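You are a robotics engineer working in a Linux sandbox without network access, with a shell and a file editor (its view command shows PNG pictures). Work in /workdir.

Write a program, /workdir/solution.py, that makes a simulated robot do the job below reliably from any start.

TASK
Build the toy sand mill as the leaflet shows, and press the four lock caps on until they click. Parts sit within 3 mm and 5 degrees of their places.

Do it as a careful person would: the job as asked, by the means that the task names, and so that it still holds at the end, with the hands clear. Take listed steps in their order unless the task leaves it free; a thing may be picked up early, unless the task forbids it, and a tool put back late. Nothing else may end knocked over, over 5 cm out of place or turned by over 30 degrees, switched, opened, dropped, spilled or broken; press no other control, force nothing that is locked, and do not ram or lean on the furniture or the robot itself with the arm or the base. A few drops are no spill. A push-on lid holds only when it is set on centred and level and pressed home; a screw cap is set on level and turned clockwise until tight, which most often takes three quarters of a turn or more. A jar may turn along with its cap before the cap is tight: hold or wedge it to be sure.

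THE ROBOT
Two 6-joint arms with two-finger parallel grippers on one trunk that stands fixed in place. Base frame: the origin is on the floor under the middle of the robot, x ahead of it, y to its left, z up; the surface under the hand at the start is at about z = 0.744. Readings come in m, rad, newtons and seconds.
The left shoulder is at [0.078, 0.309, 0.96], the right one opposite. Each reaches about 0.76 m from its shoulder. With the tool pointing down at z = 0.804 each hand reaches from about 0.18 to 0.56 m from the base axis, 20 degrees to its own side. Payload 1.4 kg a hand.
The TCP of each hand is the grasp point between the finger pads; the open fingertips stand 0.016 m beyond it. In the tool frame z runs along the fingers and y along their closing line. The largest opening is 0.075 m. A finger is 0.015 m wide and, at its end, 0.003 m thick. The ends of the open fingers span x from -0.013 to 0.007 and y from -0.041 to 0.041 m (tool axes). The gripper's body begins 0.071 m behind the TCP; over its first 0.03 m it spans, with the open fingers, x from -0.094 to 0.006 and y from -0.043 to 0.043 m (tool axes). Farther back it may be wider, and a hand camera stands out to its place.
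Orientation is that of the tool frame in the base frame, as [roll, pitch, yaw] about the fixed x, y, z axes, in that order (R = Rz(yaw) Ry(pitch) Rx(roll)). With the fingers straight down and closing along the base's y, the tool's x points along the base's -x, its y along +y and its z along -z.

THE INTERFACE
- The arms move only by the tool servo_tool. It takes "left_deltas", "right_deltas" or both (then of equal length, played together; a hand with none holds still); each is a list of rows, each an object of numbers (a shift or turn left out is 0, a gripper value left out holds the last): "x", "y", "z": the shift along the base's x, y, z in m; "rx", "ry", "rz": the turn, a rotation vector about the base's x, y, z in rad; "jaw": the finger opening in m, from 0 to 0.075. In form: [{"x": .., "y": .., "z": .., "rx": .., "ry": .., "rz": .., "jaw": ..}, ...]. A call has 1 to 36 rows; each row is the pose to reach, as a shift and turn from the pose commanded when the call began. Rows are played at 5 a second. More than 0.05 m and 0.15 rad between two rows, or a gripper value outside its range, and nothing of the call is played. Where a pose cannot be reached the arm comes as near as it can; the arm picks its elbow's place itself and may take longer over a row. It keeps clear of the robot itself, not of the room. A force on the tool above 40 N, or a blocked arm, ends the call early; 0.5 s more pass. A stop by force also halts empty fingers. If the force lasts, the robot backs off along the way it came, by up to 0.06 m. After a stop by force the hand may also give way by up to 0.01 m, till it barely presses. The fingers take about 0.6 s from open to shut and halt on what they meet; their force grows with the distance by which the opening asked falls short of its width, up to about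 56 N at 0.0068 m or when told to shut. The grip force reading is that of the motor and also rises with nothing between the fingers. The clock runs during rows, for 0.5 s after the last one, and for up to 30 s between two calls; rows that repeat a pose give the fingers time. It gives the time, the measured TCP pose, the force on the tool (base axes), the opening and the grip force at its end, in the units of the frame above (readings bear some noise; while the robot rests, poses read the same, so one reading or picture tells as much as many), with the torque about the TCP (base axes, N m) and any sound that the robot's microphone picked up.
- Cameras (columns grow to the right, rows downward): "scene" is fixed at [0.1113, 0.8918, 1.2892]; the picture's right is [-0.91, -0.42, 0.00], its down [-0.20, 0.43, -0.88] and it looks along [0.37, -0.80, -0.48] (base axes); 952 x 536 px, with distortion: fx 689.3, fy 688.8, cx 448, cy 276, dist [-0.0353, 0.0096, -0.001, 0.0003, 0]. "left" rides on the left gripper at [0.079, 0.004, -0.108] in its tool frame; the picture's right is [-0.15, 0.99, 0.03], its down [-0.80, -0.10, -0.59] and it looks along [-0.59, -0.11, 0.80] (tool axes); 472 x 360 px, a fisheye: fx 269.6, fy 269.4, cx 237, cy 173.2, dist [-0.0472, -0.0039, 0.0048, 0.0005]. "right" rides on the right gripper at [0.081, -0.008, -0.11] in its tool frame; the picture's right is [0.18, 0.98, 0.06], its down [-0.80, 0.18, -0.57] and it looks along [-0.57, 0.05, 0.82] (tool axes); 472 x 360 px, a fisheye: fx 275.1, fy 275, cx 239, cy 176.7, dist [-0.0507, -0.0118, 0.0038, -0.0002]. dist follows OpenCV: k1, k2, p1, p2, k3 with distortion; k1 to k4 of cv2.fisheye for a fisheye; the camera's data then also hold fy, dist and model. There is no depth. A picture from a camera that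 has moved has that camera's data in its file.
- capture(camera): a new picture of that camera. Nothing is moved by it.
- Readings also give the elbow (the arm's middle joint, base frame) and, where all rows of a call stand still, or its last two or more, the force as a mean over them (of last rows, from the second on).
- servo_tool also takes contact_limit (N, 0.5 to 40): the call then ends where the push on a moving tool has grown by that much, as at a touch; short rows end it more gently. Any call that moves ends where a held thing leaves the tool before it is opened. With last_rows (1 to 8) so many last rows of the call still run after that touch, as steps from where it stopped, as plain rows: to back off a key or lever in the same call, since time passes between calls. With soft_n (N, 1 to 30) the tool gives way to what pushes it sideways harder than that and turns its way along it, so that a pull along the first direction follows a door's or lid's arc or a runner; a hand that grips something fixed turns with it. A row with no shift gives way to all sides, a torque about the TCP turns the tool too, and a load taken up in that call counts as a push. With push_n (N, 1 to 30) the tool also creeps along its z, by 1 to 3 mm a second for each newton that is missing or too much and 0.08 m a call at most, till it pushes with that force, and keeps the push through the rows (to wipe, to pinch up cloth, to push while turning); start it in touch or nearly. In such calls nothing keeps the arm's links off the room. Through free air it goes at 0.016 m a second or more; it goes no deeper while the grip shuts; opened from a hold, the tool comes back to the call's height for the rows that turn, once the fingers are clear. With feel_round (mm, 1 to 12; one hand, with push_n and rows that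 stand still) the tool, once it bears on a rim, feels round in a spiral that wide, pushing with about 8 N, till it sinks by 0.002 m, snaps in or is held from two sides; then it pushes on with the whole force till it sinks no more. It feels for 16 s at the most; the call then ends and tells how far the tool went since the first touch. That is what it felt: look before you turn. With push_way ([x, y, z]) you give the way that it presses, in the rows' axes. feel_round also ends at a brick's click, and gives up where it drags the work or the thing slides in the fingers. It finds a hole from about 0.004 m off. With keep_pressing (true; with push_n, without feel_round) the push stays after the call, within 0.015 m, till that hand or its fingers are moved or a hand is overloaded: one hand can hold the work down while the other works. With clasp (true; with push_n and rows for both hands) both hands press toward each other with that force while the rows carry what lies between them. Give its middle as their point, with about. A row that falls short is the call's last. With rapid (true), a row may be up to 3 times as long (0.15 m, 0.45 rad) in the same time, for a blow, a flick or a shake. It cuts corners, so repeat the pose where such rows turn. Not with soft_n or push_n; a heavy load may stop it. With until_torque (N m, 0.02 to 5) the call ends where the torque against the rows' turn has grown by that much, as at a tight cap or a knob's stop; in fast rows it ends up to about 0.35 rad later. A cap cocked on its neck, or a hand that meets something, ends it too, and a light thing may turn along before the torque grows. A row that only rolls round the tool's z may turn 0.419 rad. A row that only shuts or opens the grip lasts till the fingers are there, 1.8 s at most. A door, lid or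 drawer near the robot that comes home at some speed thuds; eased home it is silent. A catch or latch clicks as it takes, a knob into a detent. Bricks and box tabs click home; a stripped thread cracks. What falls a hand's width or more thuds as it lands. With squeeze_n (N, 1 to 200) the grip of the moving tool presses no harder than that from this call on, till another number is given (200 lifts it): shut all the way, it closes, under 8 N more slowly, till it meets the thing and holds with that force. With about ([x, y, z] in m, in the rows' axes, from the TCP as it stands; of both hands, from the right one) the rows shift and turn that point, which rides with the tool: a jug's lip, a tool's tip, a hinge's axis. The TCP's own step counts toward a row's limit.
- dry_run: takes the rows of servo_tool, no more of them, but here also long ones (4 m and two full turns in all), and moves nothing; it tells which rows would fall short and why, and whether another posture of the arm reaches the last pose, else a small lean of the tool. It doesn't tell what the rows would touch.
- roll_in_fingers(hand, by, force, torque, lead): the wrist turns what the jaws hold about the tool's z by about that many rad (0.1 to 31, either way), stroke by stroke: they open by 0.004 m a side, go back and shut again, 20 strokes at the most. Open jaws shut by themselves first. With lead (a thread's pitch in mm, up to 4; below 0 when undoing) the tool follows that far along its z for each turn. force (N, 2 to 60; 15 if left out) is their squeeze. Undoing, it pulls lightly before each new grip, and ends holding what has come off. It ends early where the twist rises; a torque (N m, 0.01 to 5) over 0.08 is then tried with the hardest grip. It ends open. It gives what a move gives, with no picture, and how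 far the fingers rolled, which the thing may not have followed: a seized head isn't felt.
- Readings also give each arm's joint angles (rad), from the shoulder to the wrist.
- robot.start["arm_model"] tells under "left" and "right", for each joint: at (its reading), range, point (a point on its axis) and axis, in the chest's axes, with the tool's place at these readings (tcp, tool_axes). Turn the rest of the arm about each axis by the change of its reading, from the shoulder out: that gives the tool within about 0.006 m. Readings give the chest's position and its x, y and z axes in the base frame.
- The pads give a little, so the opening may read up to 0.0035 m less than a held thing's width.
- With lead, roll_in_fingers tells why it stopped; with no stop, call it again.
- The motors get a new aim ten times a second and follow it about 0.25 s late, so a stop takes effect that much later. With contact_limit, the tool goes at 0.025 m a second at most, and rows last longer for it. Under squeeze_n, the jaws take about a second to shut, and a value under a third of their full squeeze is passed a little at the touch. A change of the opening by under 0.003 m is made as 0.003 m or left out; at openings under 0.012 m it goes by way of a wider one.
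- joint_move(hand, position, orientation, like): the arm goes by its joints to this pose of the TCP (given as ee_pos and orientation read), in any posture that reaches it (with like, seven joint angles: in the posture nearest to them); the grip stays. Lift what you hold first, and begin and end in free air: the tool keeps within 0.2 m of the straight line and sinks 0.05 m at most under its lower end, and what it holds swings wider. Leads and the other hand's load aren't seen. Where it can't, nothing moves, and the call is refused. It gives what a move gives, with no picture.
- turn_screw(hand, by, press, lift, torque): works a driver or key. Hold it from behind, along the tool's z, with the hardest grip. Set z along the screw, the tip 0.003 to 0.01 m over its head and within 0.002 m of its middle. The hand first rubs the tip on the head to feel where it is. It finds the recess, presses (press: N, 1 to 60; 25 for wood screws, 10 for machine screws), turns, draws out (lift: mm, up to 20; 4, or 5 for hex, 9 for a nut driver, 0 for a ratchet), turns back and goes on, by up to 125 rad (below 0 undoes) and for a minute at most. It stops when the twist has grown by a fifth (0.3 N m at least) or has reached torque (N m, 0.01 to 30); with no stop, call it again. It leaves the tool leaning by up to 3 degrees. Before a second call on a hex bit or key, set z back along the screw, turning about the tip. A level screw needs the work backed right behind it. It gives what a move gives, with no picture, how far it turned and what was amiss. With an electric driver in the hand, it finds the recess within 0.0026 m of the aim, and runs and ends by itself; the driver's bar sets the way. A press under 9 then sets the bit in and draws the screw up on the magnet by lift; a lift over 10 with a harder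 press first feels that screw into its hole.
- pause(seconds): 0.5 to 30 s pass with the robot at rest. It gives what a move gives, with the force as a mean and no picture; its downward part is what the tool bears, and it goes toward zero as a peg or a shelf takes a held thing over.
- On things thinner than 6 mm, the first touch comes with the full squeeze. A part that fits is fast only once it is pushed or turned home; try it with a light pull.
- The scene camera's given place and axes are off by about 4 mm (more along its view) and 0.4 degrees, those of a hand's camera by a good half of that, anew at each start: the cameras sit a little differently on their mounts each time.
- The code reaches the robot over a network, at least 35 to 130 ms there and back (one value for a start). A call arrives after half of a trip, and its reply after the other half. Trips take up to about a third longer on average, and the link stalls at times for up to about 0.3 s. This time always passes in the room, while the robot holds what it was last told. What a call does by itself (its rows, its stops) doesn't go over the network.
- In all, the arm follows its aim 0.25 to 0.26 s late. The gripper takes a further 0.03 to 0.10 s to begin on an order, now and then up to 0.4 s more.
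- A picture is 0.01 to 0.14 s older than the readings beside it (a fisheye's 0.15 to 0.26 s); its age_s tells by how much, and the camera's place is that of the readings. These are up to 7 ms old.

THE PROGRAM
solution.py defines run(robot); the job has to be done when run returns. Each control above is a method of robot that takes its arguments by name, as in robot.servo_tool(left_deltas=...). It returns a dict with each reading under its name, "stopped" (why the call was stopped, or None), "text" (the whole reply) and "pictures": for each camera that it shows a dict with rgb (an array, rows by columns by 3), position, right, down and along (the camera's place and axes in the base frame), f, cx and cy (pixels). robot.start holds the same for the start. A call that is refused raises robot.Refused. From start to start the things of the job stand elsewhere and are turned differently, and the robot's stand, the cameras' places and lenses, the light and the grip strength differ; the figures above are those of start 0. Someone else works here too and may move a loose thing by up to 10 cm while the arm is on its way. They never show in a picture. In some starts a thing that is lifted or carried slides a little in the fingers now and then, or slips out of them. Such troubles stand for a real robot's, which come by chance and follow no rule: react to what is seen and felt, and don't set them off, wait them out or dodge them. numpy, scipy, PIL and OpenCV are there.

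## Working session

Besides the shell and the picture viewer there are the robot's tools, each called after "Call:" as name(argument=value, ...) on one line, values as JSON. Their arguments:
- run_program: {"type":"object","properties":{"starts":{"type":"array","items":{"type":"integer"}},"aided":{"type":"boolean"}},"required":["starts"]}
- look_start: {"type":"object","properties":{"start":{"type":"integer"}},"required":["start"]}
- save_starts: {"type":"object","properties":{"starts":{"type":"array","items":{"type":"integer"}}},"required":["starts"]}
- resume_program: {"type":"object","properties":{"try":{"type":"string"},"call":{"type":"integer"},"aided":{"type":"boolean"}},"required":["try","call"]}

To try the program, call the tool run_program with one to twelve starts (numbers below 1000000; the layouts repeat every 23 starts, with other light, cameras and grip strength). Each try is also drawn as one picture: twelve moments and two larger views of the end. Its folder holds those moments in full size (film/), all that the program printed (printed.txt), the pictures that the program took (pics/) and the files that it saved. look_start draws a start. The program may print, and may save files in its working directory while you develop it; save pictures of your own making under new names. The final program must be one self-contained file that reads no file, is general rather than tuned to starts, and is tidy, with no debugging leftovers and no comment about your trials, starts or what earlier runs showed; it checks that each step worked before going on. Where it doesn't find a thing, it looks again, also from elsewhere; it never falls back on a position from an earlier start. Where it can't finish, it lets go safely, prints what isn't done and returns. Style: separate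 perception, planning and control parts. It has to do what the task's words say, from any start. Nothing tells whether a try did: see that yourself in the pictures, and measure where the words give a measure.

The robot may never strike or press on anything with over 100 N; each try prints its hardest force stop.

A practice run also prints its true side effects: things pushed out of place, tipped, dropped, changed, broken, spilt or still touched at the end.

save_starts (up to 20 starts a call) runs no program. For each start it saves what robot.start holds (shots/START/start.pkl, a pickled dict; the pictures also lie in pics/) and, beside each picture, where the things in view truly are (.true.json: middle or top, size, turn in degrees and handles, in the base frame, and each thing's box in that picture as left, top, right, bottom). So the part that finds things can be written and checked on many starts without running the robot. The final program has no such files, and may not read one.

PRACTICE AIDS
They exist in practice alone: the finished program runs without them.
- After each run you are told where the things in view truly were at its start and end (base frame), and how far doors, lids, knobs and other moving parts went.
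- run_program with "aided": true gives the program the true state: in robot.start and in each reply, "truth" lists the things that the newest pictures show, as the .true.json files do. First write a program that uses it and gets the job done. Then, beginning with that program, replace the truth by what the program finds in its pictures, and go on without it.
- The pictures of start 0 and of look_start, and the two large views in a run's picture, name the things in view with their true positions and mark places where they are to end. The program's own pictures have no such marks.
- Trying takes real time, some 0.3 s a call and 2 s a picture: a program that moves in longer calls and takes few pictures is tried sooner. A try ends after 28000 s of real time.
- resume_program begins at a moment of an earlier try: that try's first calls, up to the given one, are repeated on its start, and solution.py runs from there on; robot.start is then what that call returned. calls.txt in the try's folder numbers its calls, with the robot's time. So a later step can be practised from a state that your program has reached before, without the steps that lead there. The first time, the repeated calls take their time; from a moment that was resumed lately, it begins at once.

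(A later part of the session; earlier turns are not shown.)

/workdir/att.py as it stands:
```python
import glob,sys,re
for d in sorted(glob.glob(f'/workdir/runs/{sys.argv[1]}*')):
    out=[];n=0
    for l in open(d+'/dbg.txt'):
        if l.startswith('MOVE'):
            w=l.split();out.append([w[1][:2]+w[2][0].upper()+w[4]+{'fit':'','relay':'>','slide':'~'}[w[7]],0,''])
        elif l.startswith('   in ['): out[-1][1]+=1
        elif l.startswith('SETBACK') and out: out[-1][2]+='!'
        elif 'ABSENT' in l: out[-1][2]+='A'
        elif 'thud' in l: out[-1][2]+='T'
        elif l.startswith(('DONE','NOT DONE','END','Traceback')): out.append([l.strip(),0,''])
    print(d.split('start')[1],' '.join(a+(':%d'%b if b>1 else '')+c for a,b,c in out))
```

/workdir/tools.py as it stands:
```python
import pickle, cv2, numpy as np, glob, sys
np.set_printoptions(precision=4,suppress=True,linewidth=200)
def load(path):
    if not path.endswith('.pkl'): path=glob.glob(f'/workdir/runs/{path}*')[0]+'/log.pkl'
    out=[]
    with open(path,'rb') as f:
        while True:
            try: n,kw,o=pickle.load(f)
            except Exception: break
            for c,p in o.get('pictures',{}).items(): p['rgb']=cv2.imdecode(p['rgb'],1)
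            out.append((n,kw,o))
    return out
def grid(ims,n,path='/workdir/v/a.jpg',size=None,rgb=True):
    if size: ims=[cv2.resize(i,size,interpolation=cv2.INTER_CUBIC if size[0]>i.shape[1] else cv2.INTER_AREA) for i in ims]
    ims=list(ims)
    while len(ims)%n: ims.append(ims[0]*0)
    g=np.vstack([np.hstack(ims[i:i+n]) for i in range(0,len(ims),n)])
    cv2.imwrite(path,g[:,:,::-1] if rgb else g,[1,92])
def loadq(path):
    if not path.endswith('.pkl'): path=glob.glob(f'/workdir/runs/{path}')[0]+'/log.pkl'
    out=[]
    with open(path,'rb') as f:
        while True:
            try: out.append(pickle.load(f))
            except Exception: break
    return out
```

```bash
cd /workdir && cat g.py gm.py mv.sh; grep -n "RESULT\|^MOVE\|scale" runs/023_start145/dbg.txt | cut -c1-200 | head -30
```

```text
from tools import *
d=glob.glob(f'/workdir/runs/{sys.argv[1]}')[0];ims=[cv2.imread(f'{d}/o/{int(n):03d}.jpg') for n in sys.argv[2:]]
n=len(ims);grid(ims,min(n,2 if n<=4 else 3 if n<=9 else 4),size=(944,720) if n<=2 else (755,576) if n<=4 else (590,450) if n<=9 else (472,360),rgb=False)
from tools import *
ims=[cv2.imread(f'/workdir/runs/{a.split(":")[0]}/o/{int(n):03d}.jpg') for a in sys.argv[1:] for n in a.split(':')[1].split(',')]
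n=len(ims);grid(ims,min(n,2 if n<=4 else 3 if n<=9 else 4),size=(944,720) if n<=2 else (755,576) if n<=4 else (590,450) if n<=9 else (472,360),rgb=False)
#!/bin/bash
# mv.sh run n [exclude] : the n-th move's log
awk -v n=$2 '/^MOVE/{k++} k==n' runs/$1/dbg.txt | grep -Ev "${3:-^$}" | sed 's/  */ /g; s/array//g' | cut -c1-${W:-160}
14:missing [] scale 0.9733
15:MOVE short left tilt 10 width 9 fit cost 0.9 [273.5 265.8 747.2] -> [433.4 287.2 758.3] call 25 wall 75 cpu 12
35:   RESULT [-0.1  0.   0.5  2.3 10.1  6.4] [0.1 0.5 0.7]
36:MOVE short left tilt 30 width 9 fit cost 1.9 [292.1 776.7 747.9] -> [455.3 350.5 758.8] call 49 wall 138 cpu 14
56:   RESULT [-0.9  0.3  0.4  0.6  4.6 -8.8] [0.9 0.4 0.6]
57:MOVE big left tilt 20 width 31 fit cost 1.1 [410.4 677.6 781. ] -> [443.9 318.4 799.3] call 72 wall 191 cpu 16
77:   RESULT [ -0.2   0.1   0.9  37.8 113.8   8.3] [0.1 0.5 0.1]
78:MOVE tall left tilt 20 width 9 fit cost 0.2 [426.8 550.8 748.4] -> [433.2 286.5 814. ] call 95 wall 241 cpu 19
99:   RESULT [-0.8  0.4  0.1 -1.   5.7  3.3] [0.7 0.2 0.3]
100:MOVE tall left tilt 20 width 9 fit cost 0.9 [535.  522.4 748.6] -> [454.7 349.6 813.9] call 119 wall 290 cpu 21
121:   RESULT [-0.2  0.2 -0.3 -1.8  4.6 -4.4] [0.2 0.8 0.3]
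122:MOVE small left tilt 10 width 31 fit cost 1.4 [293.4 502.2 772.6] -> [443.9 318.1 863.4] call 143 wall 343 cpu 23
144:   RESULT [ 0.   0.8  0.6  9.6 13.  -8.9] [0.5 0.8 0.3]
145:MOVE deck left tilt 20 width 46 fit cost 0.4 [578.5 145.1 749.3] -> [444.4 318.  893.5] call 168 wall 394 cpu 25
206:MOVE deck left tilt 21 width 47 relay cost 2.3 [443.5 320.8 966. ] -> [440.  550.  749.7] call 235 wall 560 cpu 29
208:MOVE deck left tilt 20 width 46 fit cost 0.1 [438.5 550.6 749.7] -> [444.5 317.6 893.1] call 240 wall 570 cpu 30
266:MOVE deck left tilt 22 width 45 relay cost 2.3 [446.  317.1 962.7] -> [440.  550.  750.2] call 304 wall 730 cpu 34
268:MOVE deck left tilt 20 width 46 fit cost 0.1 [442.5 552.3 750.2] -> [445.2 316.7 894. ] call 309 wall 741 cpu 35
289:   RESULT [   -0.8    -0.4     0.3     9.3    -8.3 -3126.8] [0.7 0.5 0.8]
290:MOVE cap left tilt 20 width 18 fit cost 1.1 [314.6  63.3 750.2] -> [469.5 273.4 900.9] call 333 wall 790 cpu 40
312:   RESULT [  69.3  -24.8    0.1    2.    -3.2 1832.2] [0.7 0.1 0.3]
313:MOVE cap left tilt 30 width 18 fit cost 1.2 [426.6 -47.9 750.3] -> [491.  336.3 900.6] call 357 wall 857 cpu 44
336:   RESULT [  68.9  -23.9    0.4   -6.1    2.5 2092.2] [1.2 0.6 0.5]
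337:MOVE cap left tilt 10 width 18 fit cost 1.2 [297.9 163.  750.4] -> [421.1 360.3 900.8] call 382 wall 918 cpu 47
357:   RESULT [ -70.9   23.5    0.5    1.9    0.2 1572. ] [0.7 0.6 0.2]
358:MOVE cap left tilt 38 width 18 fit cost 2.1 [614.7  20.7 750.4] -> [399.5 297.6 901.2] call 404 wall 973 cpu 49
385:   RESULT [ -69.9   24.7   -0.    -8.     8.9 2615.5] [0.1 0.3 0.5]
386:MOVE hopper left tilt 20 width 2 fit cost 0.2 [505.1 -20.4 750.5] -> [444.7 316.9 902.1] call 433 wall 1050 cpu 52
411:   RESULT [-1.4  0.   0.8 -0.7  5.6 -0.1] [0.8 0.9 0.3]
412:MOVE sieve left tilt 30 width 15 fit cost 0.6 [ 359.2 -167.   750.6] -> [444.1 317.  947.5] call 460 wall 1097 cpu 54
```

```bash
cd /workdir && python3 g.py 023_start145 82 83 111 112
```

```text
(no output)
```

View /workdir/v/a.jpg

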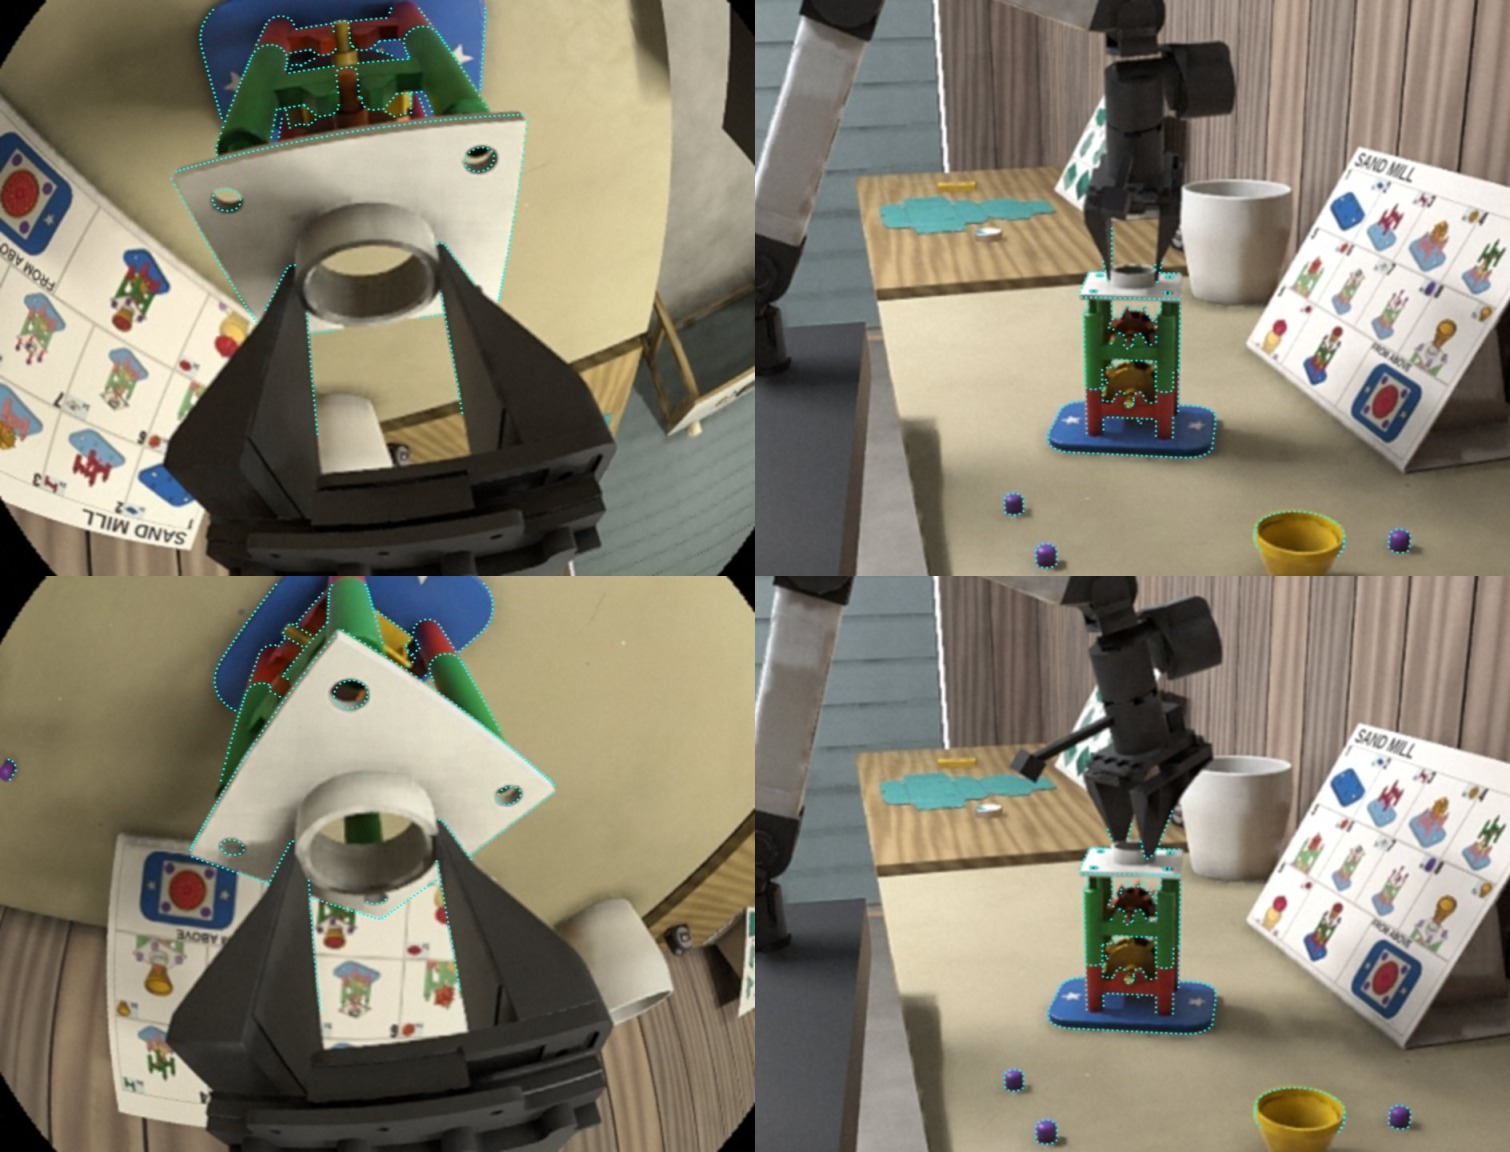

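```bash
cd /workdir; for r in 013 014 015 016 020 021 022 023; do python3 att.py $r 2>/dev/null; done | grep -o "de[LR][0-9]*\(:[0-9]\)\?[!>~]*" | grep -v "[>~]" | sed 's/de[LR][0-9]*//' | sort | uniq -c; sed -n 1,172p src/f_control.py
```

```text
     60 
      5 !
      2 :2
      1 :4
      2 :6!


# ======================================================================================
# Control: moving soft, sticky arms
# ======================================================================================

class Setback(Exception):
    """Something didn't go as planned."""


class Arm:
    """Moves one arm. Each joint's command leads it by the lag that its friction causes, which is learnt."""

    STIFFNESS = np.array([80.0, 80.0, 80.0, 10.0, 10.0, 10.0])
    LAG_PER_TORQUE = np.array([0, 2.1, 2.1, 5, 5, 0]) * 0.001
    SCATTER = np.array([2, 2.4, 3.2, 3.1, 3.1, 2.7]) * 0.001

    def __init__(self, rig, hand):
        self.rig, self.hand, self.model = rig, hand, rig.world.arms[hand]
        self.kin, start = self.model.kin, rig.robot.start
        self.commanded, self.joints = read_pose(start, hand), self.kin.joints(start)
        self.friction, self.bias, self.lessons = np.array([8, 6, 8, 13, 14, 14]) * 0.001, np.zeros(6), np.zeros(6)
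        self.way, self.stuck, self.gripping = np.zeros(6), np.zeros(6), False
        self.read(start)

    def read(self, reply):
        """Take in a reply. A stop of either arm leaves both commanded to where they are."""
        if reply.get("stopped"):
            self.commanded = read_pose(reply, self.hand)
        joints = self.kin.joints(reply)
        travel = joints - self.joints
        self.way = np.clip(self.way + np.sign(travel) * np.maximum(np.abs(travel) - 0.001, 0) / 0.002, -1, 1)
        self.joints, self.gap = joints, reply[self.hand + "_finger_gap"]
        self.force = np.array(reply.get(self.hand + "_mean force") or reply[self.hand + "_force"])
        return Posture(joints, self.way, self.gap, self.gripping)

    @property
    def tool(self):
        return self.model.tool(self.joints, self.way).T

    def lead(self, q, way):
        return self.bias + way * (self.friction + self.LAG_PER_TORQUE * np.abs(self.model.weight_torques(q)))

    def play(self, aims, jaw=None, **options):
        """Command these joint angles in turn."""
        poses, last = [self.commanded], self.kin.inverse(self.commanded)
        for aim in np.clip(aims, self.kin.LOW, self.kin.HIGH):
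            step = difference(self.kin.forward(aim), poses[-1])
            count = int(max(np.linalg.norm(step[:3]) / 0.044, np.linalg.norm(step[3:]) / 0.135)) + 1
            poses += [self.kin.forward(q) for q in np.linspace(last, aim, count + 1)[1:]]
            last = aim
        for first in range(1, len(poses), 36):
            batch = poses[first:first + 36]
            rows = [dict(zip(("x", "y", "z", "rx", "ry", "rz"), difference(T, self.commanded).tolist())) for T in batch]
            if jaw is not None and not self.gripping:
                rows = [dict(row, jaw=float(min(jaw, WIDEST))) for row in rows]
            reply = self.rig.robot.servo_tool(**{self.hand + "_deltas": rows}, **options)
            self.commanded = batch[-1]
            clicked = self.rig.read(reply)
            if reply["stopped"] and not clicked:
                raise Setback(reply["stopped"])
            if "out of reach" in reply["text"]:
                reached = self.kin.forward(self.joints + self.lead(self.joints, self.way))
                if apart(reached, self.commanded) > 0.004:
                    self.commanded = reached
                    raise Setback(f"the {self.hand} arm falls short")

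    def follow(self, path, jaw=None, free=True):
        """Take the joints along these angles. A move through free air teaches the friction."""
        aims, way, turned_at, last = [], np.zeros(6), self.joints, self.joints
        for q in path:
            new_way = np.where(np.abs(q - last) > 1e-5, np.sign(q - last), way)
            turned_at, way = np.where(new_way != way, last, turned_at), new_way
            aims += [last + 0.8 * self.lead(last, way)] * (not aims) + [q + self.lead(q, way)]
            last = q
        begin = self.joints
        self.play(aims[:-1] + [aims[-1] + self.stuck * (self.stuck * way > 0)] * 2, jaw)
        still = free * (np.abs(last - begin) > 0.001) * (np.abs(self.joints - begin) < 0.4 * np.abs(last - begin))
        self.stuck = still * way * np.clip(self.stuck * way + 0.6 * self.SCATTER, 0.6 * self.SCATTER, 0.008)
        taught = free * (np.abs(last - turned_at) > 0.012)
        self.lessons += taught
        lesson = taught * np.clip(last - self.joints, -0.01, 0.01) * np.maximum(1 / (self.lessons + 3), 0.1)
        self.bias, self.friction = self.bias + lesson, self.friction + 0.7 * lesson * way

    def travel_to(self, q, jaw=None):
        """Go to these joint angles over everything, and ease in at the end."""
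        path = [self.joints] + route(self.rig.world, self.hand, q, max(self.gap, jaw or 0))
        first = [path[0] + share * (path[1] - path[0]) for share in (0.15, 0.45)] * (len(path) > 2)
        self.follow(first + path[1:-1] + [q + share * (path[-2] - q) for share in (0.45, 0.15, 0)], jaw)

    def travel(self, T, jaw=None):
        self.travel_to(self.model.joints_for(T), jaw)

    def bearing(self, q, force, focus):
        """How far the commands have to lead the joints for a point on the tool to press down with this force."""
        return -force * self.kin.jacobian(self.model.corrected(q, self.way)[0], focus)[2] / self.STIFFNESS

    def yielding(self, focus):
        """How far a point on the tool gives way for each newton that pushes it up."""
        return -self.kin.jacobian(self.joints, focus)[:3] @ self.bearing(self.joints, 1.0, focus)

    def glide(self, T, pace=0.008, free=True, force=0.0):
        """Go straight and slowly to a near pose; with a force, the fingertips press down on the way."""
        start, step = self.tool, difference(T, self.tool)
        count = int(max(np.linalg.norm(step[:3]) / pace, np.linalg.norm(step[3:]) / 0.04)) + 2
        path = [self.model.joints_for(moved(start, step * share)) for share in np.linspace(0, 1, count + 1)]
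        end = self.model.joints_for(T, np.sign(path[-1] - path[-2]))
        blend = np.linspace(self.joints - path[0], end - path[-1], count + 1)
        self.follow([q + self.bearing(q, force, TIP_LENGTH * MM * EZ) for q in (path + blend)[1:]], free=free)

    def miss(self, T, focus):
        """Shift of a point on the tool, and turn, that are still needed to reach a pose."""
        return difference(T @ pose(focus), self.tool @ pose(focus))

    def nudge(self, T, focus, weights, free=True):
        """A small, exact move. Every joint that moves adds scatter, so only the joints that pay are used."""
        error, best = self.miss(T, focus), (np.inf, None)
        J = self.kin.jacobian(self.joints, focus) * weights[:, None]
        noise = (J ** 2).sum(0) * self.SCATTER ** 2
        for used in map(np.array, itertools.product((0, 1), repeat=6)):
            solve = np.linalg.solve((J * used).T @ (J * used) + 1e-5 * np.eye(6), (J * used).T)
            rest = J @ solve @ (error * weights) - error * weights
            if used.any():
                best = min(best, (rest @ rest + noise @ used, solve), key=lambda b: b[0])
        start, q = self.kin.forward(self.joints) @ pose(focus), self.joints
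        for _ in range(3):
            q = q + best[1] @ (difference(moved(start, error), self.kin.forward(q) @ pose(focus)) * weights)
        if self.kin.slack(q) < 0.03 or np.abs(q - self.joints).max() > 0.3:
            q = self.model.joints_for(T)
        self.follow(np.linspace(self.joints, q, int(np.linalg.norm(error[:3]) / 0.004) + 3)[1:], free=free)

    def settle(self, T, focus, weights, tolerance, free=True):
        """Nudge until the weighted miss is within the tolerance."""
        for _ in range(4):
            if np.linalg.norm(self.miss(T, focus) * weights) < tolerance:
                break
            self.nudge(T, focus, weights, free)
            dbg("     settle", self.miss(T, focus) * 1000)  # dev

    def press(self, force, focus, sink):
        """Press down through a point on the tool, and ease off. The force is plumb once that has sunk this far."""
        q = self.kin.inverse(shifted(self.kin.forward(self.joints), -sink * EZ))
        twists = np.outer([0.25, 0.5, 0.75, 1, 1, 1, 1, 0.6, 0.3, 0.1], self.bearing(q, force, focus))
        self.play([q + twist + self.lead(q, 0.7 * np.tanh(twist / 0.01)) for twist in twists])

    def grip(self):
        self.play([self.joints + self.bias] * 5, 0.0)
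        self.gripping = True

    def open(self, opening):
        self.gripping = False
        self.play([self.joints + self.bias] * 3, opening)


class Rig:
    """The robot's arms and cameras, tied to the world model."""

    def __init__(self, robot):
        self.robot, self.world, self.clicks = robot, World(robot.start), 0
        self.arms = {hand: Arm(self, hand) for hand in HANDS}
        self.read(robot.start)
        self.first_pictures = [Picture(hand, robot.start["pictures"][hand], self.world.postures) for hand in HANDS]

    def read(self, reply):
        """Take in a reply. Tells whether something clicked home."""
        self.world.advance({hand: arm.read(reply) for hand, arm in self.arms.items()})
        clicked = any(sound in str(reply.get("heard")) for sound in ("click", "snap"))
        self.clicks += clicked
        return clicked

    def snap(self, camera):
        return Picture(camera, self.robot.capture(camera=camera)["pictures"][camera], self.world.postures)
```

```bash
cd /workdir && ./mv.sh 023_start148 10 'settle' | head -60; echo ------; ./mv.sh 023_start151 11 | head -40; echo -----; ./mv.sh 023_start150 5 | head -30;  ./mv.sh 023_start150 6 'settle' | head -40
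```

```text
MOVE cap right tilt 30 width 18 fit cost 1.6 [ 529.4 -305.3 744. ] -> [532.3 -26.4 901. ] call 241 wall 560 cpu 36
 pic 98 right cap 36/1.00
 pic 99 right cap 42/1.00
 seen [ 1.7 2.4 0.4 3.2 -5.3 0.3]
 gap 17.2 of 18.3
 pic 100 right cap 28/1.00
 pic 101 scene cap 10/0.77
 in hand [ -0.3 -0.2 -0.5 4.6 -26.2 -2.2] gap 17.2
 pic 102 right cap 29/0.93 base 29/1.00 tall 134/0.92
 pic 103 scene cap 9/0.89 base 71/1.00 tall 79/0.91
 pic 104 right cap 30/0.97 base 37/1.00 tall 165/0.92
 pic 105 scene cap 9/0.89 base 71/1.00 tall 75/0.92
 seen [ -1. -1.1 0. -4. 13.3 -54. ]
 pic 106 right cap 29/1.00 base 36/0.99 tall 164/0.94
 pic 107 scene cap 9/0.89 base 71/1.00 tall 76/0.92
 seen [ -0.2 -1.4 0.9 -11.9 15.1 -42.3]
 pic 108 right cap 29/1.00 base 36/1.00 tall 166/0.93
 pic 109 scene cap 9/0.89 base 71/1.00 tall 75/0.92
 seen [ 0.3 -0.3 1.3 -5.1 18.4 -54.2]
 in [ -2.5 -2. -7.7 -6.2 26.2 -59.7] [-0.4 0.2 1.2]
 push 6 [ -3.1 -2.7 -7.4 -7.8 30. -58.4] [0.4 1.3 4.3]
 pic 110 right cap 29/1.00 base 25/1.00 tall 132/0.89
 pic 111 scene cap 9/0.67 base 71/1.00 tall 78/0.91
 pic 112 right cap 29/1.00 base 40/1.00 tall 159/0.90
 pic 113 scene cap 9/0.89 base 71/1.00 tall 77/0.94
 seen [-0.2 0.7 0.8 1.9 2.4 2.3]
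 in [-3.7 -1.6 -7.8 -9.3 7.7 15.4] [-4.5 -2.5 1.8]
 push 6 [ -6.5 -3.1 -8.6 -16.8 19.4 16. ] [2.2 1.5 5.4]
 pic 114 right cap 29/1.00 base 17/1.00 tall 118/0.82
 pic 115 scene cap 9/0.62 base 71/1.00 tall 79/0.97
 pic 116 right cap 29/1.00 base 41/1.00 tall 167/0.90
 pic 117 scene cap 9/0.89 base 71/1.00 tall 76/0.98
 seen [ -0.4 0.5 1.6 11.6 6.3 -30.6]
 in [ -2.8 -1.6 -6.7 4.8 9.8 -22.6] [-5.6 -3.1 0.3]
 push 6 [ -4.6 -2.5 -6. -1.6 18.7 -23.6] [-0.1 -0.1 4.3]
 pic 118 right cap 28/1.00 base 27/1.00 tall 138/0.91
 pic 119 scene cap 9/0.78 base 71/1.00 tall 78/0.92
 pic 120 right cap 29/1.00 base 38/1.00 tall 161/0.88
 pic 121 scene cap 9/0.67 base 71/1.00 tall 76/0.91
 seen [ 0.3 1.1 3.2 0.7 -6.2 13.9]
 pic 122 right cap 29/1.00 base 38/0.98 tall 158/0.86
 pic 123 scene cap 9/0.89 base 71/1.00 tall 78/0.91
 seen [ 0.4 -0. 0.5 -15. -3.6 34.7]
 in [ -3.2 -2.2 -8. -18.2 6.6 30.9] [ 0.3 -0.1 1.3]
 push 6 [ -5.3 -2.9 -8.6 -23.7 14. 32.9] [1.2 1.4 4.2]
 pic 124 right cap 29/1.00 base 16/0.94 tall 114/0.86
 pic 125 scene cap 9/0.66 base 71/1.00 tall 79/0.90
 pic 126 right cap 28/1.00 base 39/1.00 tall 161/0.88
 pic 127 scene cap 9/0.78 base 71/1.00 tall 77/0.91
 seen [-0.7 1.4 -0.7 -1.4 2.1 9.3]
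 pic 128 right cap 28/1.00 base 38/1.00 tall 157/0.86
 pic 129 scene cap 9/0.89 base 71/1.00 tall 77/0.92
 seen [ -0.3 0.4 0.5 -13. -5.6 35.3]
 in [ -1.2 0.5 -1.5 4.9 -10.2 -25.3] [-6.1 -3. -0.2]
 push 6 [ -4.6 -0.6 -1.6 -0.9 2.6 -23.9] [1.8 0.8 3.4]
 push 14 [ -5.4 -1.8 -0.7 -2.9 6. -24.8] [-1.7 -1.5 3.9]
 !! 318 ['heard: snap']
 push 22 [ -4.1 -0.2 1.4 1.8 0.6 -24. ] [-2.6 -1.5 5.9]
 pic 130 right cap 37/1.00 base 19/0.96 tall 84/0.85
 pic 131 scene cap 12/1.00 base 71/1.00 tall 73/0.90
------
MOVE cap left tilt 10 width 18 fit cost 1.9 [216.7 102.8 747.5] -> [460.6 340.6 902. ] call 282 wall 662 cpu 36
 pic 120 left cap 33/1.00
 !! 285 ["left hand out of reach, approached as far as the arm can: row 2 (row 2: the arm would meet the robot's body; short by 0.005 m and 0.0 rad)"]
SETBACK the left arm falls short
-----
MOVE tall left tilt 20 width 10 fit cost 0.1 [539.3 220.7 743.4] -> [372.8 104.8 812.8] call 116 wall 303 cpu 33
 pic 55 left tall 139/0.96
 pic 56 left tall 154/0.93
 seen [ 0.8 -1.5 -1.6 -0.4 -0.4 -2.7]
 settle [ 2.3 -0.6 2.9 1.7 -9.3 -0.5]
 settle [ 1.1 -0.4 1.8 3.9 -3.8 -7.3]
 settle [ 1.2 0.1 1.8 3.8 -3.8 -5.6]
 settle [ 1.3 -0.3 1.8 3. -4.8 0.9]
 gap 9.1 of 9.8
 pic 57 left tall 147/0.88
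 pic 58 scene tall 13/0.92
 in hand [ -0.1 0.3 -1.7 2.2 -10. 0.9] gap 9.1
 pic 59 left tall 141/0.60 base 63/0.97 short 44/0.83
 pic 60 scene tall 0/0.00 base 45/1.00 short 0/0.00
 settle [ 2.5 -0.4 -0.5 0. -11.2 -1.9]
 settle [ 2.8 -0.7 -0.5 -2.5 -12.7 10.1]
 settle [ 2.3 -0.8 -0.5 -1.4 -10.9 4.6]
 settle [ 2.3 -0.6 -0.5 -1.4 -11.2 8.8]
 pic 61 left tall 141/0.65 base 68/1.00 short 31/0.90
 pic 62 scene tall 0/0.00 base 45/1.00 short 0/0.00
 seen [ 5.3 0.7 4.2 1.6 -42.5 12.4]
 settle [ 4.3 1.4 2.7 5.8 -36.9 4.8]
 settle [ 4.1 1.2 2.6 5.3 -35.7 4.7]
 settle [ 3.4 0.7 -0.2 6.1 -27.9 -6.6]
 settle [ 3.2 -0.2 0.2 2.6 -28.7 0.1]
 pic 63 left tall 139/0.67 base 64/1.00 short 34/0.94
 pic 64 scene tall 0/0.00 base 46/1.00 short 0/0.00
 seen [ 3.3 0.2 0.5 2.2 -29.7 -0.5]
 settle [ 3. -0.1 0.5 2.3 -29.8 -2. ]
 settle [ 3. -0.1 0.5 2.3 -29.8 -2. ]
MOVE tall left tilt 20 width 10 fit cost 1.5 [366.8 106.5 875.8] -> [373.7 105.4 812.8] call 164 wall 410 cpu 36
 pic 71 left tall 138/0.72 base 57/0.96 short 49/0.95
 pic 72 scene tall 0/0.00 base 46/1.00 short 4/0.25
 pic 73 left tall 138/0.73 base 61/1.00 short 39/0.74
 pic 74 scene tall 0/0.00 base 46/1.00 short 2/0.50
 seen [-0.4 -0.2 -6. 2.4 -7. 0.6]
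 pic 75 left tall 137/0.72 base 63/0.97 short 39/0.72
 pic 76 scene tall 0/0.00 base 46/1.00 short 0/0.00
 seen [ 0. -0.1 -5.9 2.7 -16.2 -12.3]
 pic 77 left tall 137/0.72 base 64/0.95 short 39/0.83
 pic 78 scene tall 0/0.00 base 46/1.00 short 0/0.00
 seen [ -0.4 -0.2 -5.5 -4.4 -24. -3.7]
 pic 79 left tall 136/0.65 base 61/0.97 short 40/0.85
 pic 80 scene tall 0/0.00 base 46/1.00 short 2/0.49
 seen [-0.1 -0.2 -6.2 8.3 -6.8 -6.4]
 in [ -2.5 0.4 -19.1 -1.4 -17.6 -2.4] [-4.9 3.4 15.5]
 push 5 [ -3. -0. -19.8 -1.8 -16.1 -2.2] [-2. 0.1 8.3]
 pic 81 left tall 138/0.79 base 59/0.96 short 42/0.97
 pic 82 scene tall 0/0.00 base 49/1.00 short 1/0.00
 pic 83 left tall 138/0.82 base 59/1.00 short 39/0.87
 pic 84 scene tall 0/0.00 base 46/1.00 short 3/0.33
 seen [ 1.2 -2.3 -3. -3.4 -17.2 -4.3]
 pic 85 left tall 138/0.81 base 60/0.98 short 39/0.76
 pic 86 scene tall 0/0.00 base 45/1.00 short 0/0.00
 seen [ 1. -1.5 -3.1 -3.3 -24.7 -16.5]
 pic 87 left tall 138/0.81 base 60/1.00 short 39/0.91
 pic 88 scene tall 0/0.00 base 45/1.00 short 0/0.00
 seen [ 0.5 -2. -2.4 -9.1 -24. 1.3]
 pic 89 left tall 139/0.79 base 61/0.97 short 39/0.82
 pic 90 scene tall 0/0.00 base 45/1.00 short 0/0.00
 seen [ 0.5 -1. -2.7 -5.8 -25.6 -6. ]
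 in [ -1.6 0.6 -17.6 15.2 5.2 -7.3] [-0.4 0.1 15.3]
 push 5 [ -1.5 1. -18.3 16.6 7. -5. ] [-1.5 1.8 7.1]
 pic 91 left tall 137/0.91 base 56/0.96 short 49/0.96
 pic 92 scene tall 0/0.00 base 46/1.00 short 0/0.00
 pic 93 left tall 138/0.90 base 62/1.00 short 36/0.85
 pic 94 scene tall 0/0.00 base 45/1.00 short 0/0.00
 seen [ 1.1 0.2 4.7 -6.5 -12.2 11.9]
 pic 95 left tall 137/0.91 base 59/1.00 short 39/0.93
 pic 96 scene tall 0/0.00 base 46/1.00 short 0/0.00
```

```bash
cd /workdir && ./mv.sh 023_start150 5 | tail -32;  ./mv.sh 023_start150 6 | head -30; ./mv.sh 023_start150 6 | tail -22; python3 g.py 023_start150 57 59 61 71 79 93
```

```text
 settle [ 2.5 -0.4 -0.5 0. -11.2 -1.9]
 settle [ 2.8 -0.7 -0.5 -2.5 -12.7 10.1]
 settle [ 2.3 -0.8 -0.5 -1.4 -10.9 4.6]
 settle [ 2.3 -0.6 -0.5 -1.4 -11.2 8.8]
 pic 61 left tall 141/0.65 base 68/1.00 short 31/0.90
 pic 62 scene tall 0/0.00 base 45/1.00 short 0/0.00
 seen [ 5.3 0.7 4.2 1.6 -42.5 12.4]
 settle [ 4.3 1.4 2.7 5.8 -36.9 4.8]
 settle [ 4.1 1.2 2.6 5.3 -35.7 4.7]
 settle [ 3.4 0.7 -0.2 6.1 -27.9 -6.6]
 settle [ 3.2 -0.2 0.2 2.6 -28.7 0.1]
 pic 63 left tall 139/0.67 base 64/1.00 short 34/0.94
 pic 64 scene tall 0/0.00 base 46/1.00 short 0/0.00
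 seen [ 3.3 0.2 0.5 2.2 -29.7 -0.5]
 settle [ 3. -0.1 0.5 2.3 -29.8 -2. ]
 settle [ 3. -0.1 0.5 2.3 -29.8 -2. ]
 settle [ 2.9 -0.1 0.5 2.3 -29.7 -2. ]
 settle [ 2.9 0. 0.4 1.9 -28.3 -2.4]
 pic 65 left tall 137/0.69 base 64/1.00 short 35/0.89
 pic 66 scene tall 0/0.00 base 46/1.00 short 0/0.00
 seen [ 3.2 0.3 0.6 1. -28.8 -1.1]
 settle [ 3. 0.1 0.6 1.1 -28.8 -1.3]
 settle [ 2.9 -0. 0.6 1. -28.8 -1.4]
 settle [ 3.1 0.1 0.6 1. -28.8 -1.3]
 settle [ 3.1 0.1 0.6 -0.4 -28.8 -0.1]
 pic 67 left tall 138/0.70 base 64/1.00 short 34/0.94
 pic 68 scene tall 0/0.00 base 46/1.00 short 0/0.00
 seen [ 3.1 0.2 0.6 -0.3 -27.6 -0.9]
 in [ 4.5 -0.2 -8.5 13.3 -14.1 -0.6] [ 0.5 -1.3 8.6]
 pic 69 left tall 138/0.73 base 64/1.00 short 35/0.89
 pic 70 scene tall 0/0.00 base 47/1.00 short 5/0.58
SETBACK the tall side frame or its seat has shifted
MOVE tall left tilt 20 width 10 fit cost 1.5 [366.8 106.5 875.8] -> [373.7 105.4 812.8] call 164 wall 410 cpu 36
 pic 71 left tall 138/0.72 base 57/0.96 short 49/0.95
 pic 72 scene tall 0/0.00 base 46/1.00 short 4/0.25
 settle [-0.1 -0.8 -5.9 -0.2 -4.9 2.1]
 settle [-0.3 -1.2 -5.6 -0.3 -5.1 1.1]
 settle [-0.6 -1.1 -5.5 1.3 -4.9 -3. ]
 settle [-0.4 -0.4 -5.5 -0.4 -6.6 1.1]
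 pic 73 left tall 138/0.73 base 61/1.00 short 39/0.74
 pic 74 scene tall 0/0.00 base 46/1.00 short 2/0.50
 seen [-0.4 -0.2 -6. 2.4 -7. 0.6]
 settle [-0.5 -0.4 -5.8 1.6 -9.4 -1.4]
 settle [ -0.2 -0.7 -5.8 2. -10.9 -5.4]
 settle [ -0.6 -0.6 -5.5 2.1 -12.9 -7.3]
 settle [ 0. -0.6 -5.4 1.4 -16.1 -14.9]
 pic 75 left tall 137/0.72 base 63/0.97 short 39/0.72
 pic 76 scene tall 0/0.00 base 46/1.00 short 0/0.00
 seen [ 0. -0.1 -5.9 2.7 -16.2 -12.3]
 settle [ -0.4 -0.7 -5.6 -3. -17.8 0.2]
 settle [ -0.5 -0.4 -5.5 -2.5 -17.9 -2.4]
 settle [ -0. -0.3 -5.4 -3.8 -20.3 -6.7]
 settle [ -0.5 -0.3 -5. -5.2 -23.6 -4.8]
 pic 77 left tall 137/0.72 base 64/0.95 short 39/0.83
 pic 78 scene tall 0/0.00 base 46/1.00 short 0/0.00
 seen [ -0.4 -0.2 -5.5 -4.4 -24. -3.7]
 settle [ -0.4 -0.4 -5.3 -6.1 -26.3 -2.9]
 settle [ -0.2 -0.4 -5. -11.4 -33.8 -5.8]
 settle [ -0.2 -0.2 -5. -10.6 -36.6 -8.8]
 settle [ 0.1 -0.2 -6.3 8.2 -6.7 -7.3]
 pic 79 left tall 136/0.65 base 61/0.97 short 40/0.85
 pic 80 scene tall 0/0.00 base 46/1.00 short 2/0.49
 settle [ 0.9 -0.4 4.1 -6.8 -10.2 12.9]
 settle [ 0.7 -0.2 4. -5.3 -9.9 11.8]
 settle [ 0.7 -0.2 4. -5.2 -9.7 11.4]
 pic 93 left tall 138/0.90 base 62/1.00 short 36/0.85
 pic 94 scene tall 0/0.00 base 45/1.00 short 0/0.00
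 seen [ 1.1 0.2 4.7 -6.5 -12.2 11.9]
 settle [ 1.1 -0.2 3.4 -8.8 -10.7 20.5]
 settle [ 0.4 0.7 0.7 -3.9 -3.9 20.4]
 settle [-0.5 0.2 0.9 1.7 -3.7 2.8]
 pic 95 left tall 137/0.91 base 59/1.00 short 39/0.93
 pic 96 scene tall 0/0.00 base 46/1.00 short 0/0.00
 seen [-1.2 0.4 0.6 2.8 -1. 1.1]
 settle [ 0.7 -0.2 1. 0.9 -6.5 -8.1]
 pic 97 left tall 137/0.92 base 60/1.00 short 37/0.97
 pic 98 scene tall 0/0.00 base 46/1.00 short 1/0.00
 seen [ 0.7 -0.2 0.9 1.6 -6.5 -8.9]
 in [ -1. 1.1 -3.1 -5.8 -18.4 -5.3] [-3.7 1.4 5. ]
 push 5 [ -1.1 1.1 -3.3 -5.6 -17.9 -5.2] [-2.5 -0.4 5.7]
 push 10 [ -0.9 1.2 -3.1 -5.7 -18.2 -5.5] [-3.6 0.3 8.7]
 pic 99 left tall 136/0.99 base 69/0.87 short 22/0.91
 pic 100 scene tall 0/0.00 base 45/1.00 short 0/0.00
 RESULT [-1.3 -0.1 0.2 0.9 4. -1.5] [1.5 0.2 0.2]
```

View /workdir/v/a.jpg

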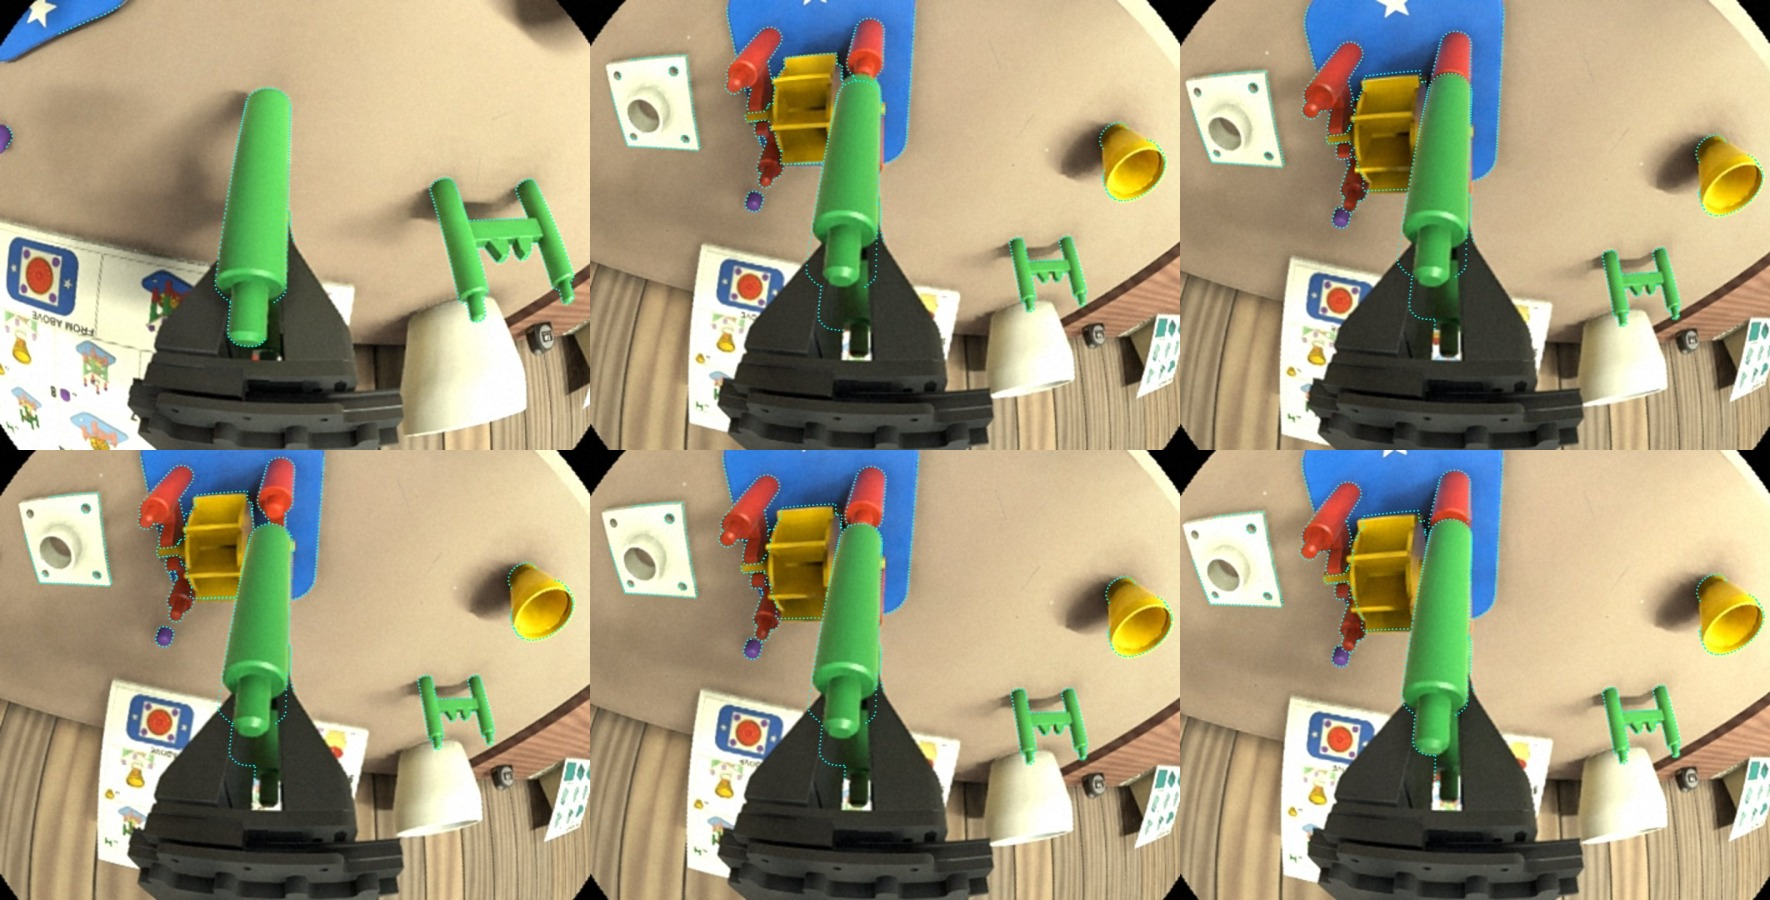

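```bash
cd /workdir && grep -n "^def \|^class " src/d_world.py && sed -n '/^def tumbled_poses/,$p' src/d_world.py | sed -n '22,200p'
```

```text
10:class Guess:
26:class Node:
49:class ArmModel:
129:class Part:
148:class Silhouette:
179:class World:
484:class Finder:
670:def best_pose(matches, least_share):
675:def hole_evidence(picture, T):
684:def tumbled_poses(world, part, silhouettes):
709:def find_base(world, pictures):
729:def make_map(world, pictures):
764:def regain(world, part, pictures):
784:def track(world, pictures, parts):
802:def clearances(world, parts, points, far):
        centres, turns = centres[best], turns[best]
    return [pose(centre, turn) @ pose(-shape.centre * world.scale) for centre, turn in zip(centres, turns)]


def find_base(world, pictures):
    """Make the base known from the one picture that shows it best, and give that picture."""
    x, P, now = world.x.copy(), world.P.copy(), world.postures
    best = (45, None, None)
    for picture in pictures:
        for T in Finder(world, [picture]).candidates("base", 0.0, 2):
            world.lay(world.base, T, 6.0)
            world.observe(picture)
            count, share = picture.matches.get(world.base, (0, 0.0))
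            if share > 0.8 and abs(world.scale - 1) < 0.08:
                best = max(best, (count * share ** 3, picture, T), key=lambda b: b[0])
            world.x, world.P, world.postures, world.base.known = x.copy(), P.copy(), now, False
            picture.camera, world.tints[picture.name] = picture.stated, []
        if best[0] > 90:
            break
    if best[1] is not None:
        world.lay(world.base, best[2], 6.0)
    return best[1]


def make_map(world, pictures):
    """Calibrate the cameras on the base, then find the other parts and calibrate on them too."""
    now = world.postures
    if not world.base.known:
        seed = find_base(world, pictures)
        if seed is None:
            return
        centre = world.where(world.base)[None, :3, 3]
        off_centre = lambda p: (p is not seed) * np.linalg.norm((p.locate(centre)[0] - p.middle) / p.focal + [0, 0.25])
        for picture in sorted(pictures, key=off_centre):
            x, P = world.x.copy(), world.P.copy()
            world.observe(picture)
            count, share = picture.matches.get(world.base, (0, 0.0))
            if count < 25 or share < 0.7:
                world.x, world.P = x, P
                picture.matches = {}
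    for least in (0.7, 0.66, 0.62, 0.62):
        for picture in pictures:
            world.advance(picture.postures)
            if len(picture.matches) < 3:
                picture.camera = world.view(picture)[0]
        aligned = {picture.name for picture in pictures if landmarks(picture)[1]}
        finder = Finder(world, [picture for picture in pictures if picture.name in aligned])
        for part in world.parts:
            enough = 1.0 if part.kind == "deck" else 0.9
            T = None if part.known else best_pose(finder.resting_matches(part, 0.0, enough), least)
            if T is not None:
                world.lay(part, T)
        calibrated = aligned >= set(HANDS)
        world.replay(sorted(pictures, key=lambda p: (p.name != "scene", p.name not in aligned)), 0.1 if calibrated else 1.0)
        if calibrated and len(world.known()) == len(world.parts):
            break
    world.advance(now)


def regain(world, part, pictures):
    """Move a part's believed pose to where, some way around, its silhouette covers its colour best."""
    rng, local, holder = world.rng, part.node.guess().T, world.where(part.holder)
    centre = apply(local, part.shape.centre * world.scale)
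    silhouettes = [Silhouette(world, picture, part, 0.02, 36) for picture in pictures]

    def varied(step):
        step = step * part.play()
        return holder @ pose(centre + step[:3], rot(step[3:])) @ shifted(local, -centre)

    def loss(step):
        return 0.01 * step @ step - sum(silhouette.gains(varied(step)).sum() for silhouette in silhouettes)

    steps = rng.normal(0, 9, (80, 6))
    for _ in range(12):
        best = np.array(sorted(steps, key=loss)[:12])
        steps = np.vstack([best[:3], rng.multivariate_normal(best.mean(0), 1.4 * np.cov(best.T) + 0.1 * np.eye(6), 45)])
    world.attach(part, part.holder, varied(steps[0]), 1.5)


def track(world, pictures, parts):
    """Follow parts through pictures of one moment. Gives those that are neither where they were nor near there."""
    def observe():
        for picture in pictures:
            world.observe(picture, parts)

    observe()
    for part in sorted(parts, key=lambda part: part is not world.base):
        if shown(pictures, part) is False:
            dbg("      regain", part.kind)  # dev
            before = world.x.copy(), world.P.copy(), part.node.reference, part.node.pivot
            regain(world, part, pictures)
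            observe()
            if not shown(pictures, part):
                world.x, world.P, part.node.reference, part.node.pivot = before
                yield part


def clearances(world, parts, points, far):
    """Each point's distance from the nearest of these parts, up to a limit."""
    nearest, scale = np.full(len(points), float(far)), world.scale
    for part in parts:
        T = world.where(part)
        middle = apply(T, part.shape.centre * scale)
        near = np.flatnonzero(((points - middle) ** 2).sum(1) < (part.shape.radius * scale + far) ** 2)
        if len(near):
            distance = part.shape.distance(apply(inverse(T), points[near]) / scale) * scale
            nearest[near] = np.minimum(nearest[near], distance)
    return nearest
```

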